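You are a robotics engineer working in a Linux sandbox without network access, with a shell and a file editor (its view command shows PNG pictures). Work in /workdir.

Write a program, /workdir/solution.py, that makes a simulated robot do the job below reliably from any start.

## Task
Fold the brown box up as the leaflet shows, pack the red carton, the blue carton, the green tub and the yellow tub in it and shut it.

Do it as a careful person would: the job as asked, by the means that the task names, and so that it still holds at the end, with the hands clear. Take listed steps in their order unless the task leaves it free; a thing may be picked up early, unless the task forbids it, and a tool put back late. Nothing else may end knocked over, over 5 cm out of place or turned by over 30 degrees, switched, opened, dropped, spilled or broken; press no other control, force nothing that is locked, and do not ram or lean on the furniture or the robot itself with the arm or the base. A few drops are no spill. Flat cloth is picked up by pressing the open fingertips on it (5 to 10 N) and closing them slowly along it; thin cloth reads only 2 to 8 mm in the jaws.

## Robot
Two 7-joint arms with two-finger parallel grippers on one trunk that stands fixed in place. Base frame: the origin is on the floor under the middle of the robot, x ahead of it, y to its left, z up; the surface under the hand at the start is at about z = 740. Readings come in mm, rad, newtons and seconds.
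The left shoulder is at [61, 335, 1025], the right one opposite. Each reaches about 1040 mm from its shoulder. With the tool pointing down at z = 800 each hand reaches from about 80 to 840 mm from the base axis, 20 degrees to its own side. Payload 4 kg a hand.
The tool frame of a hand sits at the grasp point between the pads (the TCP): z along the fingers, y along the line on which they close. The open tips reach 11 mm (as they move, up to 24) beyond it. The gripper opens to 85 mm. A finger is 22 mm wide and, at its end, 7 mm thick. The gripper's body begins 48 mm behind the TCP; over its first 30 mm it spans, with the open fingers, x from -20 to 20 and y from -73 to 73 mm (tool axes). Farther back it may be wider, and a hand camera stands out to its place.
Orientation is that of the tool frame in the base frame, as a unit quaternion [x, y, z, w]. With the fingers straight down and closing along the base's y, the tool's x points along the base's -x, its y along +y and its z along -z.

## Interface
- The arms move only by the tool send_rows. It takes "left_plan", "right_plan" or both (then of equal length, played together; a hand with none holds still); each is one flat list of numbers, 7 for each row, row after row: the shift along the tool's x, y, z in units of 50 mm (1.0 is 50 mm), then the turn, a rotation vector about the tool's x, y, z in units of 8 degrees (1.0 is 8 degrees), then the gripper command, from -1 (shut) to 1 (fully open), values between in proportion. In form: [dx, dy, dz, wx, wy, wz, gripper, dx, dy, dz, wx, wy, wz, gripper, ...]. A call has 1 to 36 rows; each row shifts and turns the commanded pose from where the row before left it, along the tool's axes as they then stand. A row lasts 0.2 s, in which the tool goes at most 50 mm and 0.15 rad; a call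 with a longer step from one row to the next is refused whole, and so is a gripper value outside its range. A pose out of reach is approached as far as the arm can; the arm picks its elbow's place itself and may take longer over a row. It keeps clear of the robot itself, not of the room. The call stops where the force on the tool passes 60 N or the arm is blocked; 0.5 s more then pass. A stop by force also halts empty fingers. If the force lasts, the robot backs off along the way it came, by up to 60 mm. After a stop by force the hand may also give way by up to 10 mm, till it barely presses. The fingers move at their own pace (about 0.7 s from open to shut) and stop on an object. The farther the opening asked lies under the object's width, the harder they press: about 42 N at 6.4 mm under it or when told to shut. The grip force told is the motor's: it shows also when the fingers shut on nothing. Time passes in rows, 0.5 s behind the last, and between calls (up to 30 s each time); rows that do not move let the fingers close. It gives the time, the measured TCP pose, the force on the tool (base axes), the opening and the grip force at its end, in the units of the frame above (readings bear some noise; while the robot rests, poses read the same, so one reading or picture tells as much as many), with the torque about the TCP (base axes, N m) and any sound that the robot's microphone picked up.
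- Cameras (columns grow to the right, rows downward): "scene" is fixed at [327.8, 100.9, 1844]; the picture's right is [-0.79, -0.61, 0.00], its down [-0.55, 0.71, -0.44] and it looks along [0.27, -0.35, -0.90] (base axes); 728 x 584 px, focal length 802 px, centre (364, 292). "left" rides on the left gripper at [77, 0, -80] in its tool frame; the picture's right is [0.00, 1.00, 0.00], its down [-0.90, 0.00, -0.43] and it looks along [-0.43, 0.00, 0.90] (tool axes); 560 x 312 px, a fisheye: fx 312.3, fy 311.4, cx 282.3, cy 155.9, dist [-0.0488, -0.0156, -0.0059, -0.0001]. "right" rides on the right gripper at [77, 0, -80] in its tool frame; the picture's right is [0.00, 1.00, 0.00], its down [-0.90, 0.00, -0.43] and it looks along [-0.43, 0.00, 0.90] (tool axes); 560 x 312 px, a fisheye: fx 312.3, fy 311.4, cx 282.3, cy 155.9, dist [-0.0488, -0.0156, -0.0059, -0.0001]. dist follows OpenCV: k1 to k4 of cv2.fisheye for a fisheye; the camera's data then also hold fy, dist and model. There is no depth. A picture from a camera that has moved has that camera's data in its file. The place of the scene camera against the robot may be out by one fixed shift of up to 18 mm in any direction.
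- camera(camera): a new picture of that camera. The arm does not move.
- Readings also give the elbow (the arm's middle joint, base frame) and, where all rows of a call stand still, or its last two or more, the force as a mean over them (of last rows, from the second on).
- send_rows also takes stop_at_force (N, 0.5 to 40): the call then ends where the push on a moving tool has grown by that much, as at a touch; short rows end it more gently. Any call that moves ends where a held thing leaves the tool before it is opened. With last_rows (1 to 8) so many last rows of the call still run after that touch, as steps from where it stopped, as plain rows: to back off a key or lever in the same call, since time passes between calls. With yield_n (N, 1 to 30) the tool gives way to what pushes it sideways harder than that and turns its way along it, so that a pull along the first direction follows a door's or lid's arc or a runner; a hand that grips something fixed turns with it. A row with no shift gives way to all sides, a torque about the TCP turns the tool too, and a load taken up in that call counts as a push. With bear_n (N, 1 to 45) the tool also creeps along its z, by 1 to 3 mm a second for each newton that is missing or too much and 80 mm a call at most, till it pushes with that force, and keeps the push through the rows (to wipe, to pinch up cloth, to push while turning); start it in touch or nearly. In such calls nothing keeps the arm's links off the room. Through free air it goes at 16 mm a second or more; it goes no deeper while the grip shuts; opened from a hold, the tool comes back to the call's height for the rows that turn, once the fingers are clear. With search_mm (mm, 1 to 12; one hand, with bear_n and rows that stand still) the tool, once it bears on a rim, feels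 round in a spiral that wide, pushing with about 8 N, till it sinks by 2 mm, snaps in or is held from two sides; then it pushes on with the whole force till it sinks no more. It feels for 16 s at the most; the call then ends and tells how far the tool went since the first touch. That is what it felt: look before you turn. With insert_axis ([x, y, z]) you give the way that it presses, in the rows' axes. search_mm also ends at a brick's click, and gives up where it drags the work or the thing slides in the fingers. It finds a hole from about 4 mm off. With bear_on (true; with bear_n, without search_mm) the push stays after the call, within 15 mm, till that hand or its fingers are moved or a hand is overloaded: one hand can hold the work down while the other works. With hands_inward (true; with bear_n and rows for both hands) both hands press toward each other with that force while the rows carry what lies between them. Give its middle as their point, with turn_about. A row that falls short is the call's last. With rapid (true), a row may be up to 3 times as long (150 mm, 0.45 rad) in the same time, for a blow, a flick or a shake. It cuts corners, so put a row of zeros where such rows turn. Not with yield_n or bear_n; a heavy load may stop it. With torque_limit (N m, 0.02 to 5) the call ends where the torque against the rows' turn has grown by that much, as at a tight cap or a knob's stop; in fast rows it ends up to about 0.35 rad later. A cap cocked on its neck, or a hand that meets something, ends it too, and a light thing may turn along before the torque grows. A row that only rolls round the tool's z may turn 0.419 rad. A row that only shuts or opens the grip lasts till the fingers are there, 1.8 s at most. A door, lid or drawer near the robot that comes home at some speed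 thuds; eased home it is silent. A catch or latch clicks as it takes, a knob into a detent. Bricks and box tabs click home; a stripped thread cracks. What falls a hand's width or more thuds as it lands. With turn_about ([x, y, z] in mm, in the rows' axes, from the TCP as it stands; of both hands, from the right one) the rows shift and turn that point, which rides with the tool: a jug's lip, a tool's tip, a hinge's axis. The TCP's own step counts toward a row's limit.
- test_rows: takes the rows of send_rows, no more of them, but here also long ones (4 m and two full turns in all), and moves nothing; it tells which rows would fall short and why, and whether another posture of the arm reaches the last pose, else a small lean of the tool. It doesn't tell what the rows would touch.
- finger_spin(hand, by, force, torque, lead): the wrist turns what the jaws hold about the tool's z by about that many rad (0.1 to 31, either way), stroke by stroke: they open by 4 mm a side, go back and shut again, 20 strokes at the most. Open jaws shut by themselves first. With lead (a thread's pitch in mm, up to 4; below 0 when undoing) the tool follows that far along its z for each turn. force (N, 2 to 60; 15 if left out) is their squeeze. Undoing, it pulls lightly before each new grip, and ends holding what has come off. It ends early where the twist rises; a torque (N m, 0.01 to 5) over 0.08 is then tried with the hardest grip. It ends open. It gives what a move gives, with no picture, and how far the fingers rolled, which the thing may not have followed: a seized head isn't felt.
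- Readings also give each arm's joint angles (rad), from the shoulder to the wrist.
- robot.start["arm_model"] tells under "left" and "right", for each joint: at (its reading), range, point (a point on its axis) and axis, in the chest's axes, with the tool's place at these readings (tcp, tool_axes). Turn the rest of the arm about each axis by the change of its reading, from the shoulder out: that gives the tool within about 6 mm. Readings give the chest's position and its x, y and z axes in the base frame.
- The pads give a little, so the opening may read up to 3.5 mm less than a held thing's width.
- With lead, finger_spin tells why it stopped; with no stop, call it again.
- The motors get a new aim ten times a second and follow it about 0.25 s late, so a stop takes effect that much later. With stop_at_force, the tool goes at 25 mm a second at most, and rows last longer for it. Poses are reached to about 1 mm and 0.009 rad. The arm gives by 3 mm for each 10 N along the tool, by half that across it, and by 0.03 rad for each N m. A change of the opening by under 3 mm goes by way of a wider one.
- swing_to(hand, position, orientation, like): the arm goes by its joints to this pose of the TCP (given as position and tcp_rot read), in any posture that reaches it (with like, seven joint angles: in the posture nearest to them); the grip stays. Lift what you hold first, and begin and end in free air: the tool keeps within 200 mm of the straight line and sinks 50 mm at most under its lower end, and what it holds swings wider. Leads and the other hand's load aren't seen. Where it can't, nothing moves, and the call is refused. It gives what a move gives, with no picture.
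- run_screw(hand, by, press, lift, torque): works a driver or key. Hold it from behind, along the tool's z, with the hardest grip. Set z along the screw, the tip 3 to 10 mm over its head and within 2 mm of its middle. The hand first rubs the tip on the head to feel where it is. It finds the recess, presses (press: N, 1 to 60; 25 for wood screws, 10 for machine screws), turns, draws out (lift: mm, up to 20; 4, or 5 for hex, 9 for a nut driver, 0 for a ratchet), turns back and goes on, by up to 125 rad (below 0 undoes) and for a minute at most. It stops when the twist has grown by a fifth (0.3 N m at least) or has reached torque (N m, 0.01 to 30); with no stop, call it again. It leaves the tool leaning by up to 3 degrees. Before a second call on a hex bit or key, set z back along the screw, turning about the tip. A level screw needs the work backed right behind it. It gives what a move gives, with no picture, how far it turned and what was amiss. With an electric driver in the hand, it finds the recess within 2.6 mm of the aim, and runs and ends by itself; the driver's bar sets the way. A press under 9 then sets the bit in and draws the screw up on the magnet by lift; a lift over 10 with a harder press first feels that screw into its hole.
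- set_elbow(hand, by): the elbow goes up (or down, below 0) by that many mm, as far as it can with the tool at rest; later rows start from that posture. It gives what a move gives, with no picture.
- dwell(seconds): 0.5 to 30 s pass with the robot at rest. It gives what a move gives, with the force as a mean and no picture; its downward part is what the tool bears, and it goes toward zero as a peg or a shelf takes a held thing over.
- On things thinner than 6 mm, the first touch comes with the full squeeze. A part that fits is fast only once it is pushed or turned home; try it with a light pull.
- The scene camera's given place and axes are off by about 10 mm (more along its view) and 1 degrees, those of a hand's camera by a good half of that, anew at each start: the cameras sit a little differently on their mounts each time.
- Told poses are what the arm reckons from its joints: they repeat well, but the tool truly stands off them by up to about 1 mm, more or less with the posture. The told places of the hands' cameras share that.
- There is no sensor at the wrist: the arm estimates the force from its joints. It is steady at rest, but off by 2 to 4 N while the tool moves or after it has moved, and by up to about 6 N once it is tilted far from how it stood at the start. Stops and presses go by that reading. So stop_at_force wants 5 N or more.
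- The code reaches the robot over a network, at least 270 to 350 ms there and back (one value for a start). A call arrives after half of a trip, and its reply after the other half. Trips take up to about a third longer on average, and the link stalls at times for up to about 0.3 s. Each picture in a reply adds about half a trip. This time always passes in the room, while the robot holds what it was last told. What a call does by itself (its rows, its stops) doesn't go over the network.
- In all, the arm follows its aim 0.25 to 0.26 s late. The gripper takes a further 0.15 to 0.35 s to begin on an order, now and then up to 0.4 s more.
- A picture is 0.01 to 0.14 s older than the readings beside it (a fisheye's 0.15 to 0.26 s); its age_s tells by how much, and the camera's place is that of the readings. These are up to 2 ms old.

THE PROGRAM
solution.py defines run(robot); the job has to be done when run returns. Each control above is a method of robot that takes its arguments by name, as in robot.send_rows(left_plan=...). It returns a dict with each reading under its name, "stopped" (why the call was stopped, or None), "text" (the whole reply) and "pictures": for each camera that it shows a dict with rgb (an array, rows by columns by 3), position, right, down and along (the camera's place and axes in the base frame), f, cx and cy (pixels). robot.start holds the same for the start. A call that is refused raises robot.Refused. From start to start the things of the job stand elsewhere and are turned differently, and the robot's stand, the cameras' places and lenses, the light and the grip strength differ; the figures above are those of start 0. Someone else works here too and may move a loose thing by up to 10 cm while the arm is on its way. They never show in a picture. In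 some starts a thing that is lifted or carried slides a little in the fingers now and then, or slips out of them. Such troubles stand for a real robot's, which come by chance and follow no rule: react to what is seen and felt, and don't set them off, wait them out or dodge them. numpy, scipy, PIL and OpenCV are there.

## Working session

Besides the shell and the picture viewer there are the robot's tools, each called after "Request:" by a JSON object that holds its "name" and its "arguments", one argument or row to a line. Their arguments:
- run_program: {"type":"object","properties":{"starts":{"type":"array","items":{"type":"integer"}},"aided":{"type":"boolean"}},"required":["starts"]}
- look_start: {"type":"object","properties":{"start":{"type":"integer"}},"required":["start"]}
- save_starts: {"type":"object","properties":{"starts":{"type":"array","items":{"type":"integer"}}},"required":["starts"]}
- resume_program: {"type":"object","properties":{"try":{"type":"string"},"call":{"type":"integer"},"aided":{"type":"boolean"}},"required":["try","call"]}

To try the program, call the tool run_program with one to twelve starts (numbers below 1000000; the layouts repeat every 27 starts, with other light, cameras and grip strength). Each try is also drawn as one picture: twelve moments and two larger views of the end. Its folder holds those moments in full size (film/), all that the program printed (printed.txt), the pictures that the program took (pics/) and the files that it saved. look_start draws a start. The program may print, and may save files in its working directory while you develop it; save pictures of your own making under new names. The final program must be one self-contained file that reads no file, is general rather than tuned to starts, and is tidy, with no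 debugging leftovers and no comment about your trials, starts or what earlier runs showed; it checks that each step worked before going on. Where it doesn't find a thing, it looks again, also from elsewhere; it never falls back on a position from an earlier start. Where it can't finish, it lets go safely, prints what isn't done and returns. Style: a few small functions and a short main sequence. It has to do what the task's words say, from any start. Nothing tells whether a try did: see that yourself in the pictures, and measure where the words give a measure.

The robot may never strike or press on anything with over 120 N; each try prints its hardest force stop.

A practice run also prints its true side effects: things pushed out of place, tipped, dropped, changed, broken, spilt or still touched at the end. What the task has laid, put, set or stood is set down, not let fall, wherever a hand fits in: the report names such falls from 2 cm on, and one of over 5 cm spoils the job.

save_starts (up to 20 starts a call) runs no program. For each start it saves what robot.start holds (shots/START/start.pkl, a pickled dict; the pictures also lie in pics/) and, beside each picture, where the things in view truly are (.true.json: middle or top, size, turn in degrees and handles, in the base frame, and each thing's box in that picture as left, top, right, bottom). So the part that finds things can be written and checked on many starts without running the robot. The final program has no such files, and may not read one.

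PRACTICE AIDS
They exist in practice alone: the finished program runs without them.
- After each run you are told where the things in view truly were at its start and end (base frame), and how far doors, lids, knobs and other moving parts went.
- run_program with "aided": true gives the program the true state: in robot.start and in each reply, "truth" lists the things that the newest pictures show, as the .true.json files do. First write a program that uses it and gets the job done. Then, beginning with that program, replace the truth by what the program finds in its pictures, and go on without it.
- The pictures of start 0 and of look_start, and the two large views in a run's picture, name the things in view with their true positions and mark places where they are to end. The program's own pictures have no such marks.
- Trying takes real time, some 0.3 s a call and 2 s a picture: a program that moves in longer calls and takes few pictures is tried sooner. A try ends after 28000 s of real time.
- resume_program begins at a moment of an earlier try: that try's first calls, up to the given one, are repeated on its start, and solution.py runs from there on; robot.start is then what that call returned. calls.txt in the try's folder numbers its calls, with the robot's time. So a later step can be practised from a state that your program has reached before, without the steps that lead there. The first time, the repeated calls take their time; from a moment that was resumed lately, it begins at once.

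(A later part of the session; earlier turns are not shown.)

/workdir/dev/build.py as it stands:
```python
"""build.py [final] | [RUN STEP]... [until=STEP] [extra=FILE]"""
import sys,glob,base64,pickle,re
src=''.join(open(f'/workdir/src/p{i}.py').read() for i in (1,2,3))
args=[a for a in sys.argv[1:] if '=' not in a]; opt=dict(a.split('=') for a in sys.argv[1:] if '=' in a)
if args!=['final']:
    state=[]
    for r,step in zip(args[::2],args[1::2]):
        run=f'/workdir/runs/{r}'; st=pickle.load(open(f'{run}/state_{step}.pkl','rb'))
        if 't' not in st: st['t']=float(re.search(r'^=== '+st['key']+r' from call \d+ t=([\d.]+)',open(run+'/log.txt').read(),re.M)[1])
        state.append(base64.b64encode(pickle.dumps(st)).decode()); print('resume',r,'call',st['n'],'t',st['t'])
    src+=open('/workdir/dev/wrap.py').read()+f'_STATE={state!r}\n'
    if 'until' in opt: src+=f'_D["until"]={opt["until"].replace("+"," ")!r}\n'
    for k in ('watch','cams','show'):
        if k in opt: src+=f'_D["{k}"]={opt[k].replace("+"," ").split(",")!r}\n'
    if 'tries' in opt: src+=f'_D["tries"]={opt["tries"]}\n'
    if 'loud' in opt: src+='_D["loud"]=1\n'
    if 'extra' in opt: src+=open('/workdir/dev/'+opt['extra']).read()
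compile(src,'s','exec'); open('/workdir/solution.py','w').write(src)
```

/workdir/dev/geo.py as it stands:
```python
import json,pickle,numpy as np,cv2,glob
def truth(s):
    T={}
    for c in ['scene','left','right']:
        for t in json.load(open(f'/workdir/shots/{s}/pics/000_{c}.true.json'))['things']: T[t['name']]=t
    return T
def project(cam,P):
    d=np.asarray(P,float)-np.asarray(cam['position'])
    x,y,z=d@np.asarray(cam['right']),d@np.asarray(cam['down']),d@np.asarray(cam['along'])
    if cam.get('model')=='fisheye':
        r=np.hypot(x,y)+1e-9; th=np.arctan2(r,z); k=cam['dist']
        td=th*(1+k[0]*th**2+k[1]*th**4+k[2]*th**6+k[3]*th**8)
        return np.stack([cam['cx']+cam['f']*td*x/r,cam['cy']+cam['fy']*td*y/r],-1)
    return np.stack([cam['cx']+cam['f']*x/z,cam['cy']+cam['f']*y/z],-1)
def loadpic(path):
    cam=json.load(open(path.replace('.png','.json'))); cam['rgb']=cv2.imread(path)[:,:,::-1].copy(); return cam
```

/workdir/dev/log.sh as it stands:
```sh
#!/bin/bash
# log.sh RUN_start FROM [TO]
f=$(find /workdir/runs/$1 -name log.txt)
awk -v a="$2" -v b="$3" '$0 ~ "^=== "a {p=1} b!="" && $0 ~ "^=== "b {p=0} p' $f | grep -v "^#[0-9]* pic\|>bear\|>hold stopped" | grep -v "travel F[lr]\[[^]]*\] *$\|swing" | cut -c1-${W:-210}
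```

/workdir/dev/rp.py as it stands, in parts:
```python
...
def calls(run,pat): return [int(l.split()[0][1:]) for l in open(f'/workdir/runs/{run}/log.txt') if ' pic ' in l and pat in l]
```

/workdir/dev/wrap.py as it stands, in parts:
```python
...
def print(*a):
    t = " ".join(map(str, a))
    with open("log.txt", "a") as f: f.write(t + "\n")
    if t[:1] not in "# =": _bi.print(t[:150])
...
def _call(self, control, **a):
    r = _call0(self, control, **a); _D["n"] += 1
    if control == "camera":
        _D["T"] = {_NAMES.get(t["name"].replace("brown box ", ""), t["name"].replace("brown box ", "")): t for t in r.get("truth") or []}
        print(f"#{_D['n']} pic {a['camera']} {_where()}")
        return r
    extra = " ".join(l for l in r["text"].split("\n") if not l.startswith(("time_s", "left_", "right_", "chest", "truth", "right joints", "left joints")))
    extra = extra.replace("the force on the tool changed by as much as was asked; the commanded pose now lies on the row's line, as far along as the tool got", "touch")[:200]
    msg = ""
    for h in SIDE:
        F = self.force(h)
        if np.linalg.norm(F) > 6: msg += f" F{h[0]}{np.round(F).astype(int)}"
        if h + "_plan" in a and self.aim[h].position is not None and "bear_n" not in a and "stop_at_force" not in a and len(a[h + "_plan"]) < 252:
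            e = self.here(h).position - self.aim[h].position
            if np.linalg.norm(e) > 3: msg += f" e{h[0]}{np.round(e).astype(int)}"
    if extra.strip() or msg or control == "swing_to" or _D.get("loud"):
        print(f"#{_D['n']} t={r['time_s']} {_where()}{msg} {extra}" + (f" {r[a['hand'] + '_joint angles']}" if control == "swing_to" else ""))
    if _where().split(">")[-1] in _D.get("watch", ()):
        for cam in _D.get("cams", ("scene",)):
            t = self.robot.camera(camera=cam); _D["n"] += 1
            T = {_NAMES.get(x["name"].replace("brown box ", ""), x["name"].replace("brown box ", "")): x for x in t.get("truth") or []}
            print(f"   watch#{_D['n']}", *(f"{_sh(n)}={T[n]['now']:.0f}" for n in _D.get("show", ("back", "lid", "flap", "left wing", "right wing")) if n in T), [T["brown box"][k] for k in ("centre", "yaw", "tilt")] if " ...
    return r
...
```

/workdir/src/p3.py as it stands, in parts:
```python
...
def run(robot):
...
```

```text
truly, at the end (base frame, mm): brown box middle [461.0, -161.0, 741.0], turned -90.0 degrees; red carton middle [492.0, -123.0, 759.0], turned -90.0 degrees; brown box inside top [463.0, -161.0, 743.0], turned -90.0 degrees; blue carton middle [491.0, -203.0, 759.0], turned 90.0 degrees; brown box right side middle [460.0, -258.0, 764.0], turned to 90.3 degrees (shut 90.0, open 0.0); brown box right lid wing middle [465.0, -250.0, 768.0], turned to 100.3 degrees (shut 90.0, open 0.0); ball knob middle [665.0, 392.0, 754.0], turned -90.0 degrees; brown box right back ear middle [539.0, -233.0, 764.0], turned to 89.4 degrees (shut 90.0, open 0.0); brown box left side middle [462.0, -65.0, 764.0], turned to 90.3 degrees (shut 90.0, open 0.0); brown box left lid wing middle [466.0, -73.0, 768.0],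 turned to 100.1 degrees (shut 90.0, open 0.0); brown box lid middle [468.0, -162.0, 785.0], turned to 93.7 degrees (shut 90.0, open 0.0); brown box wall top middle [382.0, -161.0, 786.0], turned to 91.5 degrees (shut 90.0, open 0.0); brown box left back ear middle [540.0, -91.0, 764.0], turned to 89.4 degrees (shut 90.0, open 0.0); brown box back wall middle [544.0, -162.0, 764.0], turned to 87.3 degrees (shut 90.0, open 0.0); brown box lid flap middle [391.0, -161.0, 766.0], turned to 85.9 degrees (shut 90.0, open 0.0); brown box inner wall middle [386.0, -161.0, 764.0], turned to 87.6 degrees (shut 90.0, open 0.0)
truly, parts that move: brown box right side turns from 90 (shut) to 0 (open) degrees: 0 at the start, 0 to 161.6 on the way, 90.3 at the end; brown box right back ear turns from 90 (shut) to 0 (open) degrees: 0 at the start, -78.8 to 157.8 on the way, 89.4 at the end; brown box right front ear turns from 90 (shut) to 0 (open) degrees: -0 at the start, -78.8 to 153.1 on the way, 89.6 at the end; brown box right lid wing turns from 90 (shut) to 0 (open) degrees: 0 at the start, 0 to 172 on the way, 100.3 at the end; brown box front wall turns from 90 (shut) to 0 (open) degrees: -0 at the start, -0 to 90.6 on the way, 89.4 at the end; brown box back wall turns from 90 (shut) to 0 (open) degrees: -0 at the start, -0.2 to 90.5 on the way, 87.3 at the end; brown box wall top turns from 90 (shut) to 0 (open) degrees: -0 at the start, -0 to 98.1 on the way, 91.5 at the end; brown box inner wall turns from 90 (shut) to 0 (open) degrees: -0 at the start, -0 to 108.7 on the way, 87.6 at the end
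shut : stopped in row 4 (right hand): the held thing left the tool; the commanded pose is now the measured one
The box is folded, packed and shut.
end t= 751.2 calls 299

start 8: the program ran to its end; ended at 736 s after 294 calls; force stops 0; side effects: none; picture: runs/062_start8/film.png
truly, at the start (base frame, mm): brown box middle [516.0, -237.0, 741.0], turned -93.0 degrees; red carton middle [457.0, 78.0, 756.0], turned -96.0 degrees; brown box inside top [518.0, -237.0, 743.0], turned -93.0 degrees; blue carton middle [611.0, 59.0, 756.0], turned 134.0 degrees; green tub middle [567.0, -561.0, 756.0], turned 144.0 degrees; yellow tub middle [539.0, -442.0, 756.0], turned 129.0 degrees; brown box left front ear middle [415.0, -112.0, 741.0], turned to -0.0 degrees (shut 90.0, open 0.0); brown box left side middle [522.0, -118.0, 741.0], turned to 0.0 degrees (shut 90.0, open 0.0); brown box right side middle [510.0, -356.0, 741.0], turned to 0.0 degrees (shut 90.0, open 0.0); brown box inner wall middle [361.0, -229.0, 741.0], turned to 0.0 degrees (shut 90.0, open 0.0); brown box wall top middle [386.0, -230.0, 741.0], turned to -0.0 degrees (shut 90.0, open 0.0); brown box front wall middle [412.0, -231.0, 741.0], turned to -0.0 degrees (shut 90.0, open 0.0); brown box right back ear middle [614.0, -360.0, 741.0], turned to 0.0 degrees (shut 90.0, open 0.0); brown box right front ear middle [404.0, -350.0, 741.0], turned to -0.0 degrees (shut 90.0, open 0.0); brown box left back ear middle [626.0, -123.0, 741.0], turned to 0.0 degrees (shut 90.0, open 0.0); brown box right lid wing middle [717.0, -356.0, 741.0], turned to 0.0 degrees (shut 90.0, open 0.0)
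truly, at the end (base frame, mm): brown box middle [464.0, -164.0, 741.0], turned -90.0 degrees; red carton middle [496.0, -121.0, 759.0], turned 91.0 degrees; brown box inside top [466.0, -164.0, 743.0], turned -90.0 degrees; blue carton middle [499.0, -200.0, 759.0], turned 91.0 degrees; brown box right side middle [465.0, -261.0, 764.0], turned to 90.0 degrees (shut 90.0, open 0.0); brown box right lid wing middle [470.0, -253.0, 767.0], turned to 100.3 degrees (shut 90.0, open 0.0); brown box right back ear middle [543.0, -235.0, 764.0], turned to 89.4 degrees (shut 90.0, open 0.0); brown box left side middle [464.0, -68.0, 764.0], turned to 90.5 degrees (shut 90.0, open 0.0); brown box left lid wing middle [468.0, -75.0, 767.0], turned to 100.2 degrees (shut 90.0, open 0.0); brown box lid middle [471.0, -164.0, 784.0], turned to 94.2 degrees (shut 90.0, open 0.0); brown box wall top middle [386.0, -165.0, 787.0], turned to 89.7 degrees (shut 90.0, open 0.0); brown box left back ear middle [542.0, -93.0, 764.0], turned to 89.4 degrees (shut 90.0, open 0.0); brown box back wall middle [547.0, -164.0, 764.0], turned to 87.3 degrees (shut 90.0, open 0.0); brown box lid flap middle [394.0, -165.0, 764.0], turned to 85.5 degrees (shut 90.0, open 0.0); brown box inner wall middle [390.0, -165.0, 764.0], turned to 89.4 degrees (shut 90.0, open 0.0); brown box front wall middle [383.0, -165.0, 764.0], turned to 89.3 degrees (shut 90.0, open 0.0)
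truly, parts that move: brown box left front ear turns from 90 (shut) to 0 (open) degrees: -0 at the start, -78.9 to 151.4 on the way, 89.6 at the end; brown box left side turns from 90 (shut) to 0 (open) degrees: 0 at the start, -0.1 to 161.3 on the way, 90.5 at the end; brown box right side turns from 90 (shut) to 0 (open) degrees: 0 at the start, 0 to 161.6 on the way, 90 at the end; brown box inner wall turns from 90 (shut) to 0 (open) degrees: 0 at the start, 0 to 109.7 on the way, 89.4 at the end; brown box wall top turns from 90 (shut) to 0 (open) degrees: -0 at the start, -0 to 98.1 on the way, 89.7 at the end; brown box front wall turns from 90 (shut) to 0 (open) degrees: -0 at the start, -0 to 90.6 on the way, 89.3 at the end; brown box right back ear turns from 90 (shut) to 0 (open) degrees: 0 at the start, -78.8 to 151.7 on the way, 89.4 at the end; brown box right front ear turns from 90 (shut) to 0 (open) degrees: -0 at the start, -78.9 to 153.9 on the way, 89.6 at the end
shut : stopped in row 4 (right hand): the held thing left the tool; the commanded pose is now the measured one
The box is folded, packed and shut.
end t= 735.8 calls 294

start 9: the program ran to its end; ended at 835 s after 315 calls; force stops 0; side effects: none; picture: runs/062_start9/film.png
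truly, at the start (base frame, mm): brown box middle [624.0, -247.0, 741.0], turned -79.0 degrees; red carton middle [480.0, -65.0, 756.0], turned 87.0 degrees; brown box inside top [625.0, -246.0, 743.0], turned -79.0 degrees; blue carton middle [716.0, 10.0, 756.0], turned 46.0 degrees; green tub middle [516.0, -622.0, 756.0], turned -166.0 degrees; yellow tub middle [825.0, -511.0, 756.0], turned -6.0 degrees; brown box right front ear middle [541.0, -384.0, 741.0], turned to -0.0 degrees (shut 90.0, open 0.0); pivot pin middle [707.0, 412.0, 749.0], turned -90.0 degrees; brown box right side middle [646.0, -364.0, 741.0], turned to 0.0 degrees (shut 90.0, open 0.0); brown box inner wall middle [471.0, -276.0, 741.0], turned to 0.0 degrees (shut 90.0, open 0.0); brown box wall top middle [496.0, -271.0, 741.0], turned to -0.0 degrees (shut 90.0, open 0.0); brown box front wall middle [521.0, -266.0, 741.0], turned to -0.0 degrees (shut 90.0, open 0.0); ball knob middle [715.0, 342.0, 754.0], turned -90.0 degrees; red lever middle [775.0, 467.0, 756.0], turned -93.0 degrees; brown box right back ear middle [747.0, -344.0, 741.0], turned to 0.0 degrees (shut 90.0, open 0.0); steel ram middle [870.0, 498.0, 792.0], turned -90.0 degrees
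truly, at the end (base frame, mm): brown box middle [505.0, -152.0, 741.0], turned -89.0 degrees; red carton middle [537.0, -112.0, 759.0], turned 91.0 degrees; brown box inside top [507.0, -152.0, 743.0], turned -89.0 degrees; brown box right side middle [507.0, -248.0, 764.0], turned to 90.5 degrees (shut 90.0, open 0.0); brown box right lid wing middle [511.0, -241.0, 768.0], turned to 100.3 degrees (shut 90.0, open 0.0); ball knob middle [715.0, 342.0, 754.0], turned -90.0 degrees; pivot pin middle [707.0, 412.0, 749.0], turned -90.0 degrees; brown box left side middle [504.0, -56.0, 764.0], turned to 90.5 degrees (shut 90.0, open 0.0); brown box right back ear middle [585.0, -222.0, 764.0], turned to 89.4 degrees (shut 90.0, open 0.0); brown box left lid wing middle [509.0, -63.0, 768.0], turned to 100.2 degrees (shut 90.0, open 0.0); brown box lid middle [512.0, -152.0, 785.0], turned to 93.8 degrees (shut 90.0, open 0.0); brown box wall top middle [427.0, -153.0, 786.0], turned to 91.0 degrees (shut 90.0, open 0.0); brown box left back ear middle [583.0, -80.0, 764.0], turned to 89.4 degrees (shut 90.0, open 0.0); brown box lid flap middle [435.0, -153.0, 765.0], turned to 85.8 degrees (shut 90.0, open 0.0); brown box inner wall middle [431.0, -153.0, 764.0], turned to 88.1 degrees (shut 90.0, open 0.0); brown box front wall middle [424.0, -153.0, 764.0], turned to 89.4 degrees (shut 90.0, open 0.0)
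truly, parts that move: brown box right front ear turns from 90 (shut) to 0 (open) degrees: -0 at the start, -78.9 to 153.2 on the way, 89.6 at the end; brown box right side turns from 90 (shut) to 0 (open) degrees: 0 at the start, 0 to 161.5 on the way, 90.5 at the end; brown box inner wall turns from 90 (shut) to 0 (open) degrees: 0 at the start, 0 to 108.6 on the way, 88.1 at the end; brown box wall top turns from 90 (shut) to 0 (open) degrees: -0 at the start, -0 to 98.2 on the way, 91 at the end; brown box front wall turns from 90 (shut) to 0 (open) degrees: -0 at the start, -0 to 90.6 on the way, 89.4 at the end; brown box right back ear turns from 90 (shut) to 0 (open) degrees: 0 at the start, -78.9 to 154.3 on the way, 89.4 at the end; brown box left front ear turns from 90 (shut) to 0 (open) degrees: -0 at the start, -78.9 to 152.2 on the way, 89.6 at the end; brown box left side turns from 90 (shut) to 0 (open) degrees: 0 at the start, -0.1 to 161.2 on the way, 90.5 at the end
shut : stopped in row 4 (right hand): the held thing left the tool; the commanded pose is now the measured one
The box is folded, packed and shut.
end t= 834.9 calls 315

start 11: the program ran to its end; ended at 748 s after 297 calls; force stops 0; side effects: none; picture: runs/062_start11/film.png
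truly, at the start (base frame, mm): brown box middle [415.0, -217.0, 741.0], turned -85.0 degrees; red carton middle [365.0, 39.0, 756.0], turned -15.0 degrees; brown box inside top [417.0, -217.0, 743.0], turned -85.0 degrees; blue carton middle [744.0, 15.0, 756.0], turned -144.0 degrees; green tub middle [468.0, -450.0, 756.0], turned 11.0 degrees; yellow tub middle [729.0, -376.0, 756.0], turned 9.0 degrees; brown box left side middle [405.0, -98.0, 741.0], turned to 0.0 degrees (shut 90.0, open 0.0); brown box left front ear middle [299.0, -107.0, 741.0], turned to -0.0 degrees (shut 90.0, open 0.0); brown box left back ear middle [508.0, -89.0, 741.0], turned to 0.0 degrees (shut 90.0, open 0.0); brown box front wall middle [311.0, -226.0, 741.0], turned to -0.0 degrees (shut 90.0, open 0.0); brown box left lid wing middle [611.0, -90.0, 741.0], turned to 0.0 degrees (shut 90.0, open 0.0); brown box wall top middle [286.0, -228.0, 741.0], turned to -0.0 degrees (shut 90.0, open 0.0); brown box back wall middle [519.0, -208.0, 741.0], turned to -0.0 degrees (shut 90.0, open 0.0); brown box inner wall middle [260.0, -230.0, 741.0], turned to -0.0 degrees (shut 90.0, open 0.0); brown box right side middle [426.0, -335.0, 741.0], turned to 0.0 degrees (shut 90.0, open 0.0); brown box right back ear middle [529.0, -326.0, 741.0], turned to 0.0 degrees (shut 90.0, open 0.0)
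truly, at the end (base frame, mm): brown box middle [445.0, -154.0, 741.0], turned -91.0 degrees; red carton middle [478.0, -114.0, 759.0], turned -91.0 degrees; brown box inside top [447.0, -154.0, 743.0], turned -91.0 degrees; blue carton middle [478.0, -193.0, 759.0], turned 90.0 degrees; green tub middle [415.0, -112.0, 759.0], turned 44.0 degrees; ball knob middle [615.0, 392.0, 754.0], turned -90.0 degrees; brown box right side middle [444.0, -251.0, 764.0], turned to 90.5 degrees (shut 90.0, open 0.0); brown box right lid wing middle [448.0, -243.0, 769.0], turned to 100.2 degrees (shut 90.0, open 0.0); brown box right back ear middle [523.0, -226.0, 764.0], turned to 89.4 degrees (shut 90.0, open 0.0); brown box left side middle [446.0, -58.0, 764.0], turned to 90.6 degrees (shut 90.0, open 0.0); brown box left lid wing middle [450.0, -65.0, 769.0], turned to 100.2 degrees (shut 90.0, open 0.0); brown box left back ear middle [524.0, -84.0, 764.0], turned to 89.4 degrees (shut 90.0, open 0.0); brown box lid middle [452.0, -154.0, 786.0], turned to 93.4 degrees (shut 90.0, open 0.0); brown box back wall middle [528.0, -155.0, 764.0], turned to 87.3 degrees (shut 90.0, open 0.0); brown box wall top middle [366.0, -153.0, 786.0], turned to 92.2 degrees (shut 90.0, open 0.0); red lever middle [675.0, 517.0, 756.0], turned -93.0 degrees
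truly, parts that move: brown box left side turns from 90 (shut) to 0 (open) degrees: 0 at the start, 0 to 161.5 on the way, 90.6 at the end; brown box left front ear turns from 90 (shut) to 0 (open) degrees: -0 at the start, -78.9 to 151.5 on the way, 89.6 at the end; brown box left back ear turns from 90 (shut) to 0 (open) degrees: 0 at the start, -78.9 to 156 on the way, 89.4 at the end; brown box front wall turns from 90 (shut) to 0 (open) degrees: -0 at the start, -0 to 90.6 on the way, 89.4 at the end; brown box left lid wing turns from 90 (shut) to 0 (open) degrees: 0 at the start, 0 to 172 on the way, 100.2 at the end; brown box wall top turns from 90 (shut) to 0 (open) degrees: -0 at the start, -0 to 98.2 on the way, 92.2 at the end; brown box back wall turns from 90 (shut) to 0 (open) degrees: -0 at the start, -0.2 to 90.6 on the way, 87.3 at the end; brown box inner wall turns from 90 (shut) to 0 (open) degrees: -0 at the start, -0 to 106.7 on the way, 86.9 at the end
The box is folded, packed and shut.
end t= 747.7 calls 297

start 15: the program ran to its end; ended at 759 s after 293 calls; force stops 0; side effects: none; picture: runs/062_start15/film.png
truly, at the start (base frame, mm): brown box middle [493.0, -344.0, 741.0], turned -81.0 degrees; red carton middle [457.0, -83.0, 756.0], turned -152.0 degrees; brown box inside top [494.0, -344.0, 743.0], turned -81.0 degrees; blue carton middle [619.0, -113.0, 756.0], turned 154.0 degrees; green tub middle [693.0, -529.0, 756.0], turned 107.0 degrees; yellow tub middle [449.0, -702.0, 756.0], turned 174.0 degrees; brown box right front ear middle [405.0, -478.0, 741.0], turned to -0.0 degrees (shut 90.0, open 0.0); brown box right side middle [511.0, -462.0, 741.0], turned to 0.0 degrees (shut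 90.0, open 0.0); brown box wall top middle [364.0, -364.0, 741.0], turned to -0.0 degrees (shut 90.0, open 0.0); brown box inner wall middle [339.0, -368.0, 741.0], turned to 0.0 degrees (shut 90.0, open 0.0); brown box front wall middle [389.0, -360.0, 741.0], turned to -0.0 degrees (shut 90.0, open 0.0); brown box right back ear middle [613.0, -446.0, 741.0], turned to 0.0 degrees (shut 90.0, open 0.0); brown box left back ear middle [577.0, -211.0, 741.0], turned to 0.0 degrees (shut 90.0, open 0.0); brown box left side middle [474.0, -226.0, 741.0], turned to 0.0 degrees (shut 90.0, open 0.0); brown box left lid wing middle [680.0, -205.0, 741.0], turned to 0.0 degrees (shut 90.0, open 0.0); brown box back wall middle [596.0, -328.0, 741.0], turned to -0.0 degrees (shut 90.0, open 0.0)
truly, at the end (base frame, mm): brown box middle [452.0, -155.0, 741.0], turned -90.0 degrees; brown box inside top [453.0, -155.0, 743.0], turned -90.0 degrees; blue carton middle [482.0, -196.0, 759.0], turned 90.0 degrees; ball knob middle [615.0, 292.0, 754.0], turned -90.0 degrees; pivot pin middle [607.0, 362.0, 749.0], turned -90.0 degrees; brown box right side middle [452.0, -251.0, 764.0], turned to 90.5 degrees (shut 90.0, open 0.0); brown box right lid wing middle [456.0, -244.0, 769.0], turned to 100.4 degrees (shut 90.0, open 0.0); red lever middle [675.0, 417.0, 756.0], turned -93.0 degrees; brown box right back ear middle [530.0, -226.0, 764.0], turned to 89.4 degrees (shut 90.0, open 0.0); brown box left side middle [452.0, -58.0, 764.0], turned to 90.5 degrees (shut 90.0, open 0.0); brown box left lid wing middle [456.0, -66.0, 769.0], turned to 100.4 degrees (shut 90.0, open 0.0); finger guard middle [770.0, 396.0, 774.0], turned -90.0 degrees; brown box left back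 ear middle [530.0, -84.0, 764.0], turned to 89.4 degrees (shut 90.0, open 0.0); steel ram middle [770.0, 448.0, 792.0], turned -90.0 degrees; brown box lid middle [459.0, -155.0, 786.0], turned to 93.3 degrees (shut 90.0, open 0.0); brown box wall top middle [373.0, -154.0, 786.0], turned to 92.3 degrees (shut 90.0, open 0.0)
truly, parts that move: brown box right front ear turns from 90 (shut) to 0 (open) degrees: -0 at the start, -78.9 to 153.1 on the way, 89.6 at the end; brown box right side turns from 90 (shut) to 0 (open) degrees: 0 at the start, -0.1 to 161.6 on the way, 90.5 at the end; brown box wall top turns from 90 (shut) to 0 (open) degrees: -0 at the start, -0 to 98.2 on the way, 92.3 at the end; brown box inner wall turns from 90 (shut) to 0 (open) degrees: 0 at the start, 0 to 105.5 on the way, 86.8 at the end; brown box front wall turns from 90 (shut) to 0 (open) degrees: -0 at the start, -0 to 90.6 on the way, 89.4 at the end; brown box right back ear turns from 90 (shut) to 0 (open) degrees: 0 at the start, -78.9 to 155.9 on the way, 89.4 at the end; brown box left back ear turns from 90 (shut) to 0 (open) degrees: 0 at the start, -78.8 to 154.6 on the way, 89.4 at the end; brown box left side turns from 90 (shut) to 0 (open) degrees: 0 at the start, 0 to 161.3 on the way, 90.5 at the end
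The box is folded, packed and shut.
end t= 759.0 calls 293
```

```bash
cd /workdir && python3 dev/build.py final; F='s/ front=.*//'; echo "## 4"; dev/log.sh 062_start4 "pack green" | sed "$F"; echo "## 3"; f=runs/062_start3/log.txt; awk '/^=== fold_ears right/{p=1} /^=== fold_ears left/{p=0} p' $f | cut -c1-170 | head -20; echo "## 1"; dev/log.sh 062_start1 shut | sed 's/ front=.*back=/ back=/; s/ ls=.*//'; echo "## 2"; dev/log.sh 062_start2 "put_aside red" place_blank | sed "$F";  dev/log.sh 062_start2 "pack blue" "pack green" | sed "$F"; echo "## 5"; dev/log.sh 062_start5 shut | sed 's/ front=.*back=/ back=/; s/ ls=.*//'
```

```text
## 4
=== pack green tub from call 243 t=616.7 cpu=7
#244 t=618.5 pack>look_into_box>look>travel stops so far: 1
   fit 0.98 box 520.3,-160.2,-89.9 err -0.7,0.8,0.1
#246 t=622.8 pack>close_look>look>travel stops so far: 1
   green tub [ 629.  -614.3] yaw -2 miss 0.8 err [-0.   0.7] 2 tilt 0
#248 t=624.8 pack>pick_up>travel stops so far: 1
#249 t=626.1 pack>pick_up stops so far: 1
#250 t=628.0 pack>pick_up stops so far: 1
#251 t=629.7 pack>pick_up stops so far: 1
#252 t=634.3 pack>carry stops so far: 1
#253 t=637.4 pack>carry stops so far: 1
#254 t=640.8 pack>carry stops so far: 1
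#255 t=644.2 pack>look_into_box>look>travel stops so far: 1
   fit 0.99 box 520.3,-160.2,-89.9 err -0.7,0.8,0.1
   green tub [ 492.7 -114.4] yaw -5 miss 0.3 err [-0.3  2.6] -46 tilt 0
=== pack yellow tub from call 256 t=644.2 cpu=7
#257 t=645.9 pack>look_into_box>look>travel stops so far: 1
   fit 0.99 box 520.3,-160.3,-89.9 err -0.7,0.7,0.1
#259 t=649.4 pack>close_look>look>travel stops so far: 1
   yellow tub [ 435.3 -527.1] yaw 3 miss 1.1 err [-0.7  0.9] -15 tilt 0
#261 t=652.1 pack>pick_up>travel stops so far: 1
#262 t=653.4 pack>pick_up stops so far: 1
#263 t=655.2 pack>pick_up stops so far: 1
#264 t=657.0 pack>pick_up stops so far: 1
#265 t=660.4 pack>carry stops so far: 1
#266 t=662.5 pack>carry stops so far: 1 stopped in row 6 (right hand): touch
pack yellow tub: the yellow tub met something on its way down
#267 t=663.9 stand_back>stand_back stops so far: 1
#269 t=667.0 stand_back>stand_back stops so far: 1
#270 t=670.0 stand_back>stand_back stops so far: 1
#272 t=675.6 stand_back>stand_back stops so far: 1
#273 t=679.0 survey>look>travel stops so far: 1
   fit 0.98 box 529.7,-83.7,-99.1 err -1.3,-0.7,0.9
#275 t=682.1 pack>look_into_box>look>travel stops so far: 1
   fit 0.99 box 529.9,-83.1,-99.3 err -1.1,-0.1,0.7
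   yellow tub [ 493.4 -209.2] yaw 177 miss 15.2 err [-0.6  7.8] -68 tilt 0
#277 t=686.3 pack>close_look>look>travel stops so far: 1
   yellow tub [ 494.6 -215.4] yaw 1 miss 0.8 err [0.6 1.6] -64 tilt 0
#279 t=688.2 pack>pick_up>travel stops so far: 1
#280 t=689.4 pack>pick_up Fr[-1  4  6] stops so far: 1
#281 t=691.8 pack>pick_up Fr[-1  5  5] stops so far: 1 stopped in row 6 (right hand): touch
pack yellow tub: a finger landed on something at the yellow tub
#282 t=693.2 stand_back>stand_back Fr[-1  4  4] stops so far: 1
#284 t=695.5 stand_back>stand_back stops so far: 1
#285 t=698.8 stand_back>stand_back stops so far: 1
#287 t=703.4 stand_back>stand_back stops so far: 1
#288 t=706.6 survey>look>travel stops so far: 1
   fit 0.99 box 528.1,-83.5,-97.2 err 0.1,-0.5,0.8
#290 t=708.8 pack>look_into_box>look>travel stops so far: 1
   fit 0.99 box 528.3,-82.8,-97.2 err 0.3,0.2,0.8
   yellow tub [ 519.8 -187.6] yaw 150 miss 10.2 err [25.8 35.4] 86 tilt 0
#292 t=712.8 pack>close_look>look>travel stops so far: 1
   yellow tub [ 493.7 -222.3] yaw -5 miss 1.2 err [-0.3  0.7] -69 tilt 0
#294 t=714.7 pack>close_look>look>travel stops so far: 1
   yellow tub [ 494.  -221.9] yaw 1 miss 0.9 err [0.  1.1] -63 tilt 0
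#296 t=716.6 pack>pick_up>travel stops so far: 1
#297 t=717.9 pack>pick_up Fr[0 4 7] er[0 2 3] stops so far: 1
#298 t=719.5 pack>pick_up stops so far: 1 stopped in row 4 (right hand): touch
pack yellow tub: a finger landed on something at the yellow tub
Not finished: pack yellow tub failed 3 times; the steps after it are not done.
#299 t=720.9 stand_back>stand_back stops so far: 1
#301 t=723.0 stand_back>stand_back stops so far: 1
#302 t=726.2 stand_back>stand_back stops so far: 1
#304 t=730.9 stand_back>stand_back stops so far: 1
end t= 730.9 calls 304
## 3
=== fold_ears right from call 94 t=247.0 cpu=4
#95 t=249.0 fold_ears>look>travel Fl[-3  4 40] 
#96 pic right fold_ears>look>see
   fit 0.98 box 459.2,-156.1,-89.3 err -1.8,0.9,-0.3 ls=93/94 lfe=-43/-44 lbe=-42/-44 rs=93/94 rfe=-44/-44 rbe=-41/-44
   flute right back ear -45 -43.9
   flute right front ear -42 -43.8
#97 t=253.1 fold_ears>sweep_ear>travel Fl[-3  4 41] 
#98 t=258.3 fold_ears>sweep_ear er[ 9 -5  5] stops so far: 1, the hardest at 60 N stopped in row 22 (left hand): the force on the tool passed its limit at 60 N (the readi
fold_ears right: stopped in row 22 (left hand): the force on the tool passed its limit at 60 N (the readings are from after the stop); the commanded pose is now the measu
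#99 t=261.7 stand_back>stand_back stops so far: 1, the hardest at 60 N
#100 t=265.4 stand_back>stand_back>swing stops so far: 1, the hardest at 60 N [-0.37, 0.367, 0.024, 1.487, -0.009, 1.286, -1.175]
#101 t=267.7 stand_back>stand_back stops so far: 1, the hardest at 60 N
#102 t=270.9 stand_back>stand_back stops so far: 1, the hardest at 60 N
#103 t=274.0 stand_back>stand_back>swing stops so far: 1, the hardest at 60 N [0.18, 0.319, -0.044, 1.56, 0.016, 1.265, -1.799]
#104 t=275.2 stand_back>stand_back stops so far: 1, the hardest at 60 N
#105 t=277.8 survey>look>travel stops so far: 1, the hardest at 60 N
#106 pic right survey>look>see
   fit 0.92 box 445.8,-151.4,-93.3 err -2.2,0.6,-0.3 ls=93/94 lfe=-43/-44 lbe=-42/-44 rs=93/84 rfe=-42 rbe=-45/5
#107 t=280.9 fold_ears>hold>rest>travel stops so far: 1, the hardest at 60 N
#108 t=284.5 fold_ears>hold>travel stops so far: 1, the hardest at 60 N
## 1
=== shut from call 305 t=791.1 cpu=9
   fit 0.99 box 446.7,-144.9,252.5 err -2.3,0.1,-0.5 back=25/27 lid=18/16 flap=52/52
#316 t=843.5 shut>tuck_flap Fr[-1 -1 10] 
#317 t=845.6 shut>tuck_flap Fr[ 4 -3 11] er[ 8 -1  7] 
   fit 1.00 box 439.9,-140.2,252.1 err -1.1,0.8,0.1 back=84/87 lid=92/89 flap=52/90
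   fit 0.97 box 438.9,-140.7,252.5 err -2.1,0.3,0.5 back=84/87 lid=94/94 flap=88/86
The box is folded, packed and shut.
end t= 874.4 calls 332
## 2
=== put_aside red carton from call 20 t=44.8 cpu=2
   red carton [471.5 -15.6] yaw 96 miss 1.8 err [-2.5  0.4] -2 tilt 0
#25 t=54.7 put_aside>move_aside>pick_up stopped in row 5 (right hand): touch
put_aside red carton: a finger landed on something at the red carton
   fit 0.99 box 614.8,-239.5,-69.2 err -3.2,2.5,-0.2
   red carton [479.7  64.5] yaw 99 miss 3.3 err [-2.3  1.5] -0 tilt 0
   red carton [478.6  63.9] yaw 99 miss 2.0 err [-3.4  0.9] -0 tilt 0
#42 t=86.9 put_aside>move_aside>carry er[-88 254  -1] stopped in row 12 (right hand): the held thing left the tool; the commanded pose is now the measured one
put_aside red carton: stopped in row 12 (right hand): the held thing left the tool; the commanded pose is now the measured one
   fit 1.00 box 614.4,-239.3,-69.3 err -3.6,2.7,-0.3
   red carton [512.6 -29.8] yaw 98 miss 3.3 err [-1.4  3.2] 3 tilt 0
   red carton [511.8 -31.8] yaw 96 miss 1.6 err [-2.2  1.2] 1 tilt 0
#61 t=125.6 put_aside>move_aside>carry er[-1 -2 -3] 
   red carton [ 651.6 -439. ] yaw 79 miss 1.1 err [-1.4  2. ] 0 tilt 0
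=== put_aside blue carton from call 63 t=128.7 cpu=3
   blue carton [718.1  52.6] yaw -42 miss 1.0 err [-1.9  0.6] -1 tilt 0
#70 t=146.8 put_aside>move_aside>carry er[0 2 2] 
#72 t=153.3 put_aside>move_aside>carry er[-1 -2 -3] 
   blue carton [ 469.2 -580. ] yaw 59 miss 1.5 err [-1.8  1. ] -1 tilt 0
=== pack blue carton from call 250 t=630.1 cpu=7
   fit 0.98 box 503.4,-160.4,-89.3 err -2.6,1.6,-0.3
   blue carton [ 469.7 -580.3] yaw 59 miss 1.5 err [-1.3  0.7] -1 tilt 0
#259 t=648.5 pack>carry er[  1 -42   0] stopped in row 16 (right hand): the held thing left the tool; the commanded pose is now the measured one
pack blue carton: stopped in row 16 (right hand): the held thing left the tool; the commanded pose is now the measured one
   fit 1.00 box 502.9,-159.9,-89.3 err -3.1,2.1,-0.3
   fit 0.99 box 503.4,-160.2,-89.4 err -2.6,1.8,-0.4
   blue carton [ 524.  -358.3] yaw 85 miss 3.9 err [-4.   0.7] -1 tilt 0
   blue carton [ 525.8 -358.4] yaw 85 miss 1.5 err [-2.2  0.6] -1 tilt 0
   fit 0.98 box 503.3,-160.2,-89.3 err -2.7,1.8,-0.3
   blue carton [ 533.3 -197.6] yaw 92 miss 0.8 err [-1.7  2.4] 1 tilt 0
## 5
=== shut from call 263 t=643.4 cpu=7
   fit 0.99 box 502.2,-152.4,-90.7 err -2.8,0.6,0.3 back=23/26 lid=19/16 flap=52/53
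#274 t=693.8 shut>tuck_flap Fl[ 5  4 -1] Fr[-5 -1 11] 
#275 t=695.7 shut>tuck_flap er[2 0 3] stopped in row 4 (right hand): the held thing left the tool; the commanded pose is now the measured one
shut : stopped in row 4 (right hand): the held thing left the tool; the commanded pose is now the measured one
   fit 0.99 box 495.9,-149.4,-89.9 err -2.1,1.6,1.1 back=85/87 lid=93/89 flap=52/89
   fit 1.00 box 495.8,-150.0,-90.1 err -2.2,1.0,0.9 back=85/87 lid=94/89 flap=52/89
   fit 0.92 box 495.3,-150.3,-90.1 err -2.7,0.7,0.9 back=85/87 lid=94/94 flap=88/86
The box is folded, packed and shut.
end t= 734.6 calls 295
```

```bash
cd /workdir && python3 - <<'E'
import sys,subprocess; sys.path.insert(0,'dev')
from rp import calls
c=calls('062_start4','')[-10:]; print(c)
subprocess.run(['python3','dev/sheet.py','062_start4',*map(str,c[:6])])
E
```

```text
[256, 258, 260, 274, 276, 278, 289, 291, 293, 295]
```

View /workdir/v/a.png

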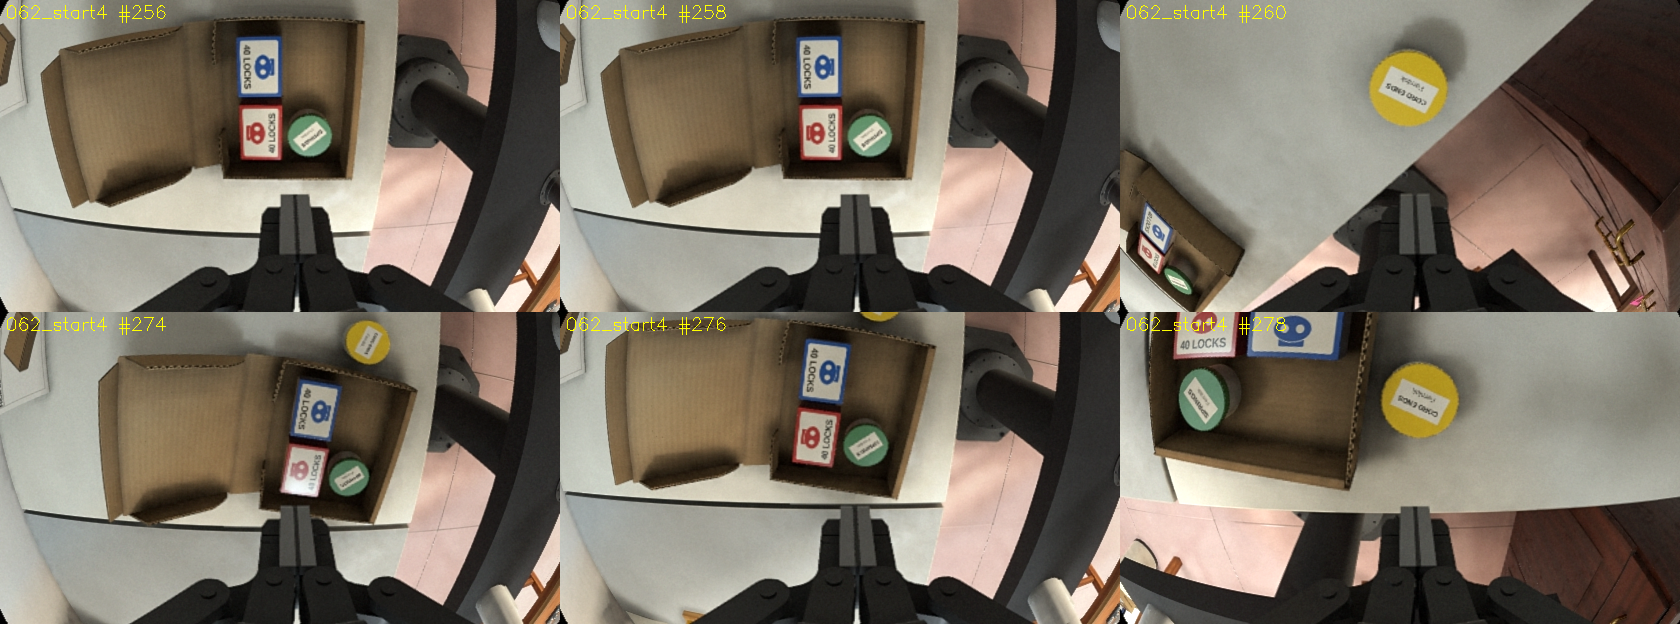

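```bash
cd /workdir && sed -i 's/extra = extra.replace("the force on/extra = __import__("re").sub(r"stops so far: \\d+(, the hardest at \\d+ N)?", "", extra).replace("the force on/' dev/wrap.py; grep "^===\|fit\|stopped" runs/062_start1/log.txt | sed 's/ front=.*//; s/ ls=.*//' | awk '/^=== fold_side left/{p=1} p' | grep -v "touch" | awk '/^===/{h=$2" "$3} /fit/{ if ($4!=last) print h, $2, $4; last=$4}' | awk '{split($4,a,","); if (NR==1 || (a[1]-x)^2+(a[2]-y)^2>9 || (a[3]-w)^2>2) print; x=a[1];y=a[2];w=a[3]}'; python3 dev/sheet.py 062_start3 96 106; ls runs/062_start3/film
```

```text
fold_side left 0.99 465.0,-148.1,267.6
fold_ears right 0.95 448.5,-145.0,260.6
fold_ears right 0.97 444.4,-144.3,256.5
fold_ears right 0.99 441.2,-142.1,253.0
fold_ears left 0.95 448.2,-145.5,253.1
raise_front from 0.97 448.7,-147.9,254.4
fold_flap from 0.91 447.2,-145.6,252.7
shut from 1.00 439.9,-140.2,252.1
00_0s.png
01_34s.png
02_72s.png
03_97s.png
04_141s.png
05_177s.png
06_258s.png
07_324s.png
08_450s.png
09_563s.png
10_736s.png
11_797s.png
```

View /workdir/v/a.png

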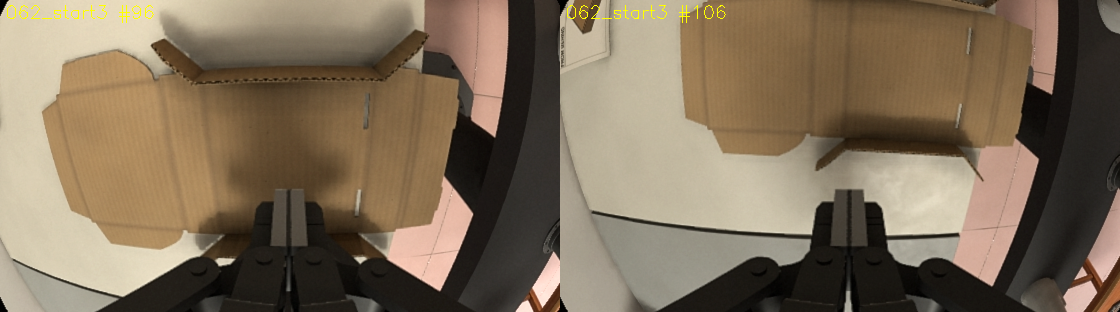

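```bash
cd /workdir && awk '/^=== fold_ears right/{p=1} /^=== raise_front/{p=0} p' runs/062_start1/log.txt | grep -v "pic\|travel\|hold" | cut -c1-150; python3 - <<'E'
import glob,re
for f in sorted(glob.glob('/workdir/runs/06[2]_*/log.txt')+glob.glob('/workdir/runs/056_*/log.txt')):
    t=open(f).read(); t=t[t.index('=== fold_ears right'):t.index('=== raise_front')]
    out=[]
    for l in t.split('\n'):
        m=re.match(r'   fit \S+ box (\S+) err (\S+)',l)
        if m:
            b=[float(x) for x in m[1].split(',')]; e=[float(x) for x in m[2].split(',')]
            if not out: b0=[x-y for x,y in zip(b,e)]; out.append(f'err{e}')
            else: out.append('(%.0f %.0f %.0f)'%tuple(x-y-z for x,y,z in zip(b,e,b0)))
        if l.startswith('=== fold_ears left'): out.append('|')
    print(f.split('/')[-2],*out)
E
```

```text
=== fold_ears right from call 118 t=309.7 cpu=5
   fit 1.00 box 464.2,-149.4,266.7 err -1.8,-0.4,-0.3 ls=93/94 lfe=-43/-44 lbe=-42/-44 rs=93/94 rfe=-43/-44 rbe=-41/-44
   flute right back ear -45 -43.9
   flute right front ear -45 -43.8
#122 t=321.6 fold_ears>sweep_ear Fl[-12   9  40] 
#123 t=323.0 fold_ears>sweep_ear Fl[-13   9  40] 
#124 t=326.4 fold_ears>sweep_ear Fl[-13   8  41] 
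   fit 0.95 box 448.5,-145.0,260.6 err -2.5,-0.0,-0.4 ls=93/94 lfe=-43/-44 lbe=-42/-44 rs=90/94 rfe=-45/-44 rbe=85/5
   flute right back ear 9 4.8
   flute right front ear -42 -43.6
#128 t=340.9 fold_ears>sweep_ear Fl[-12   8  42] 
#129 t=342.2 fold_ears>sweep_ear Fl[-11   9  41] 
#130 t=345.0 fold_ears>sweep_ear Fl[-11   8  40] 
   fit 0.97 box 444.4,-144.3,256.5 err -2.6,-0.3,-0.5 ls=93/94 lfe=-43/-44 lbe=-42/-44 rs=90/94 rfe=-42/-43 rbe=85/5
   flute right back ear 9 4.7
   flute right front ear -42 -43.2
#134 t=358.3 fold_ears>sweep_ear Fl[-12  10  42] 
#135 t=359.6 fold_ears>sweep_ear Fl[-12   9  42] 
#136 t=362.3 fold_ears>sweep_ear Fl[-11   9  40] 
   fit 0.99 box 441.2,-142.1,253.0 err -2.8,-0.1,0.0 ls=93/94 lfe=-43/-44 lbe=-42/-44 rs=90/90 rfe=-42/-43 rbe=85/5
   flute right back ear 0 4.7
   flute right front ear -39 -42.9
#140 t=375.3 fold_ears>sweep_ear Fl[-8  8 42] 
#141 t=376.6 fold_ears>sweep_ear Fl[-8  8 42] 
#142 t=379.3 fold_ears>sweep_ear Fl[-8  8 41] 
   fit 1.00 box 442.8,-143.4,252.9 err -2.2,-0.4,-0.1 ls=93/94 lfe=-43/-44 lbe=-42/-44 rs=90/89 rfe=-39/-43 rbe=85/87
   flute right back ear 84 86.8
   flute right front ear -42 -42.9
#146 t=392.2 fold_ears>sweep_ear Fl[-10   7  41] 
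#147 t=393.6 fold_ears>sweep_ear Fl[-10   7  42] 
#148 t=396.3 fold_ears>sweep_ear Fl[-9  8 40] 
   fit 0.98 box 444.8,-144.0,252.9 err -2.2,0.0,-0.1 ls=93/94 lfe=-43/-44 lbe=-42/-44 rs=90/90 rfe=85/84 rbe=84/87
   flute right back ear 87 86.8
   flute right front ear 84 83.5
=== fold_ears left from call 150 t=399.3 cpu=6
   fit 0.95 box 448.2,-145.5,253.1 err 0.2,-0.5,0.1 ls=93/94 lfe=-43 lbe=-42/-44 rs=90/90 rfe=84/84 rbe=87/87
   flute left back ear -42 -43.6
   flute left front ear -45 None
#161 t=427.8 fold_ears>sweep_ear Fr[-3 -2 41] 
#162 t=429.2 fold_ears>sweep_ear Fr[-3 -2 40] 
#163 t=432.1 fold_ears>sweep_ear Fr[-2 -1 40] 
   fit 0.97 box 448.4,-145.4,253.2 err 0.4,-0.4,0.2 ls=90/89 lfe=-45 lbe=85/85 rs=90/90 rfe=84/84 rbe=87/87
   flute left back ear 84 85.0
   flute left front ear -45 None
#167 t=446.6 fold_ears>sweep_ear Fr[-2  0 40] 
#168 t=447.9 fold_ears>sweep_ear Fr[-2  0 40] 
#169 t=450.6 fold_ears>sweep_ear Fr[-2  0 40] 
   fit 0.98 box 449.0,-145.5,253.1 err 1.0,-0.5,0.1 ls=90/89 lfe=85/84 lbe=84/85 rs=90/90 rfe=84/84 rbe=87/87
   flute left back ear 78 85.0
   flute left front ear 84 83.6
056_start0 err[-0.2, -1.3, -0.3] (0 0 0) (0 0 0) | (1 0 0) (1 0 0) (1 0 0)
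056_start1 err[-1.9, -0.3, -0.5] (0 -1 0) (0 -1 0) | (0 -1 0) (1 -1 0) (1 -1 0)
056_start20 err[1.3, 1.6, -0.5] (0 0 0) (1 0 0) | (1 0 0) (1 0 0) (1 0 0)
056_start21 err[1.0, 0.3, -0.1] (1 0 0) (1 0 0) | (1 0 0) (-2 -5 1) (-1 -4 1)
056_start7 err[-0.3, 0.8, -0.6] (0 0 0) (0 0 0) | (0 0 0) (1 -1 0) (1 -1 0)
062_start1 err[-1.8, -0.4, -0.3] (-15 4 -6) (-19 5 -10) (-22 7 -14) (-21 6 -14) (-19 5 -14) | (-18 4 -14) (-18 4 -14) (-18 4 -14)
062_start11 err[0.4, -0.8, 0.5] (0 0 0) (0 0 0) | (1 0 0) (1 0 0) (1 0 0)
062_start15 err[-3.2, -1.3, 0.1] (0 0 0) (0 0 0) | (0 0 0) (0 0 0) (0 0 0)
062_start2 err[-2.2, 1.1, -0.9] (0 0 0) (0 -1 0) | (1 0 0) (1 0 0) (1 -1 0)
062_start3 err[-1.8, 0.9, -0.3] (-13 5 -4) (-12 5 -4) (-12 5 -4) (-12 5 -4) | (-12 5 -4) (-13 2 -4) (-13 3 -4)
062_start4 err[-1.3, 0.5, 0.2] (0 0 0) (0 0 0) | (0 0 0) (1 0 0) (1 1 0)
062_start5 err[-2.1, -0.1, 0.1] (0 0 0) (1 0 0) | (1 0 0) (1 0 0) (1 0 0)
062_start6 err[-1.7, -2.2, -0.6] (0 -1 0) (0 -1 0) | (0 -1 0) (-1 -4 0) (-1 -3 0)
062_start8 err[0.9, -0.1, 0.3] (0 0 0) (1 -1 0) | (1 0 0) (1 -1 0) (1 -1 0)
062_start9 err[0.6, -0.7, 0.2] (0 -1 0) (0 -1 0) | (1 -1 0) (1 -1 0) (1 -1 0)
```

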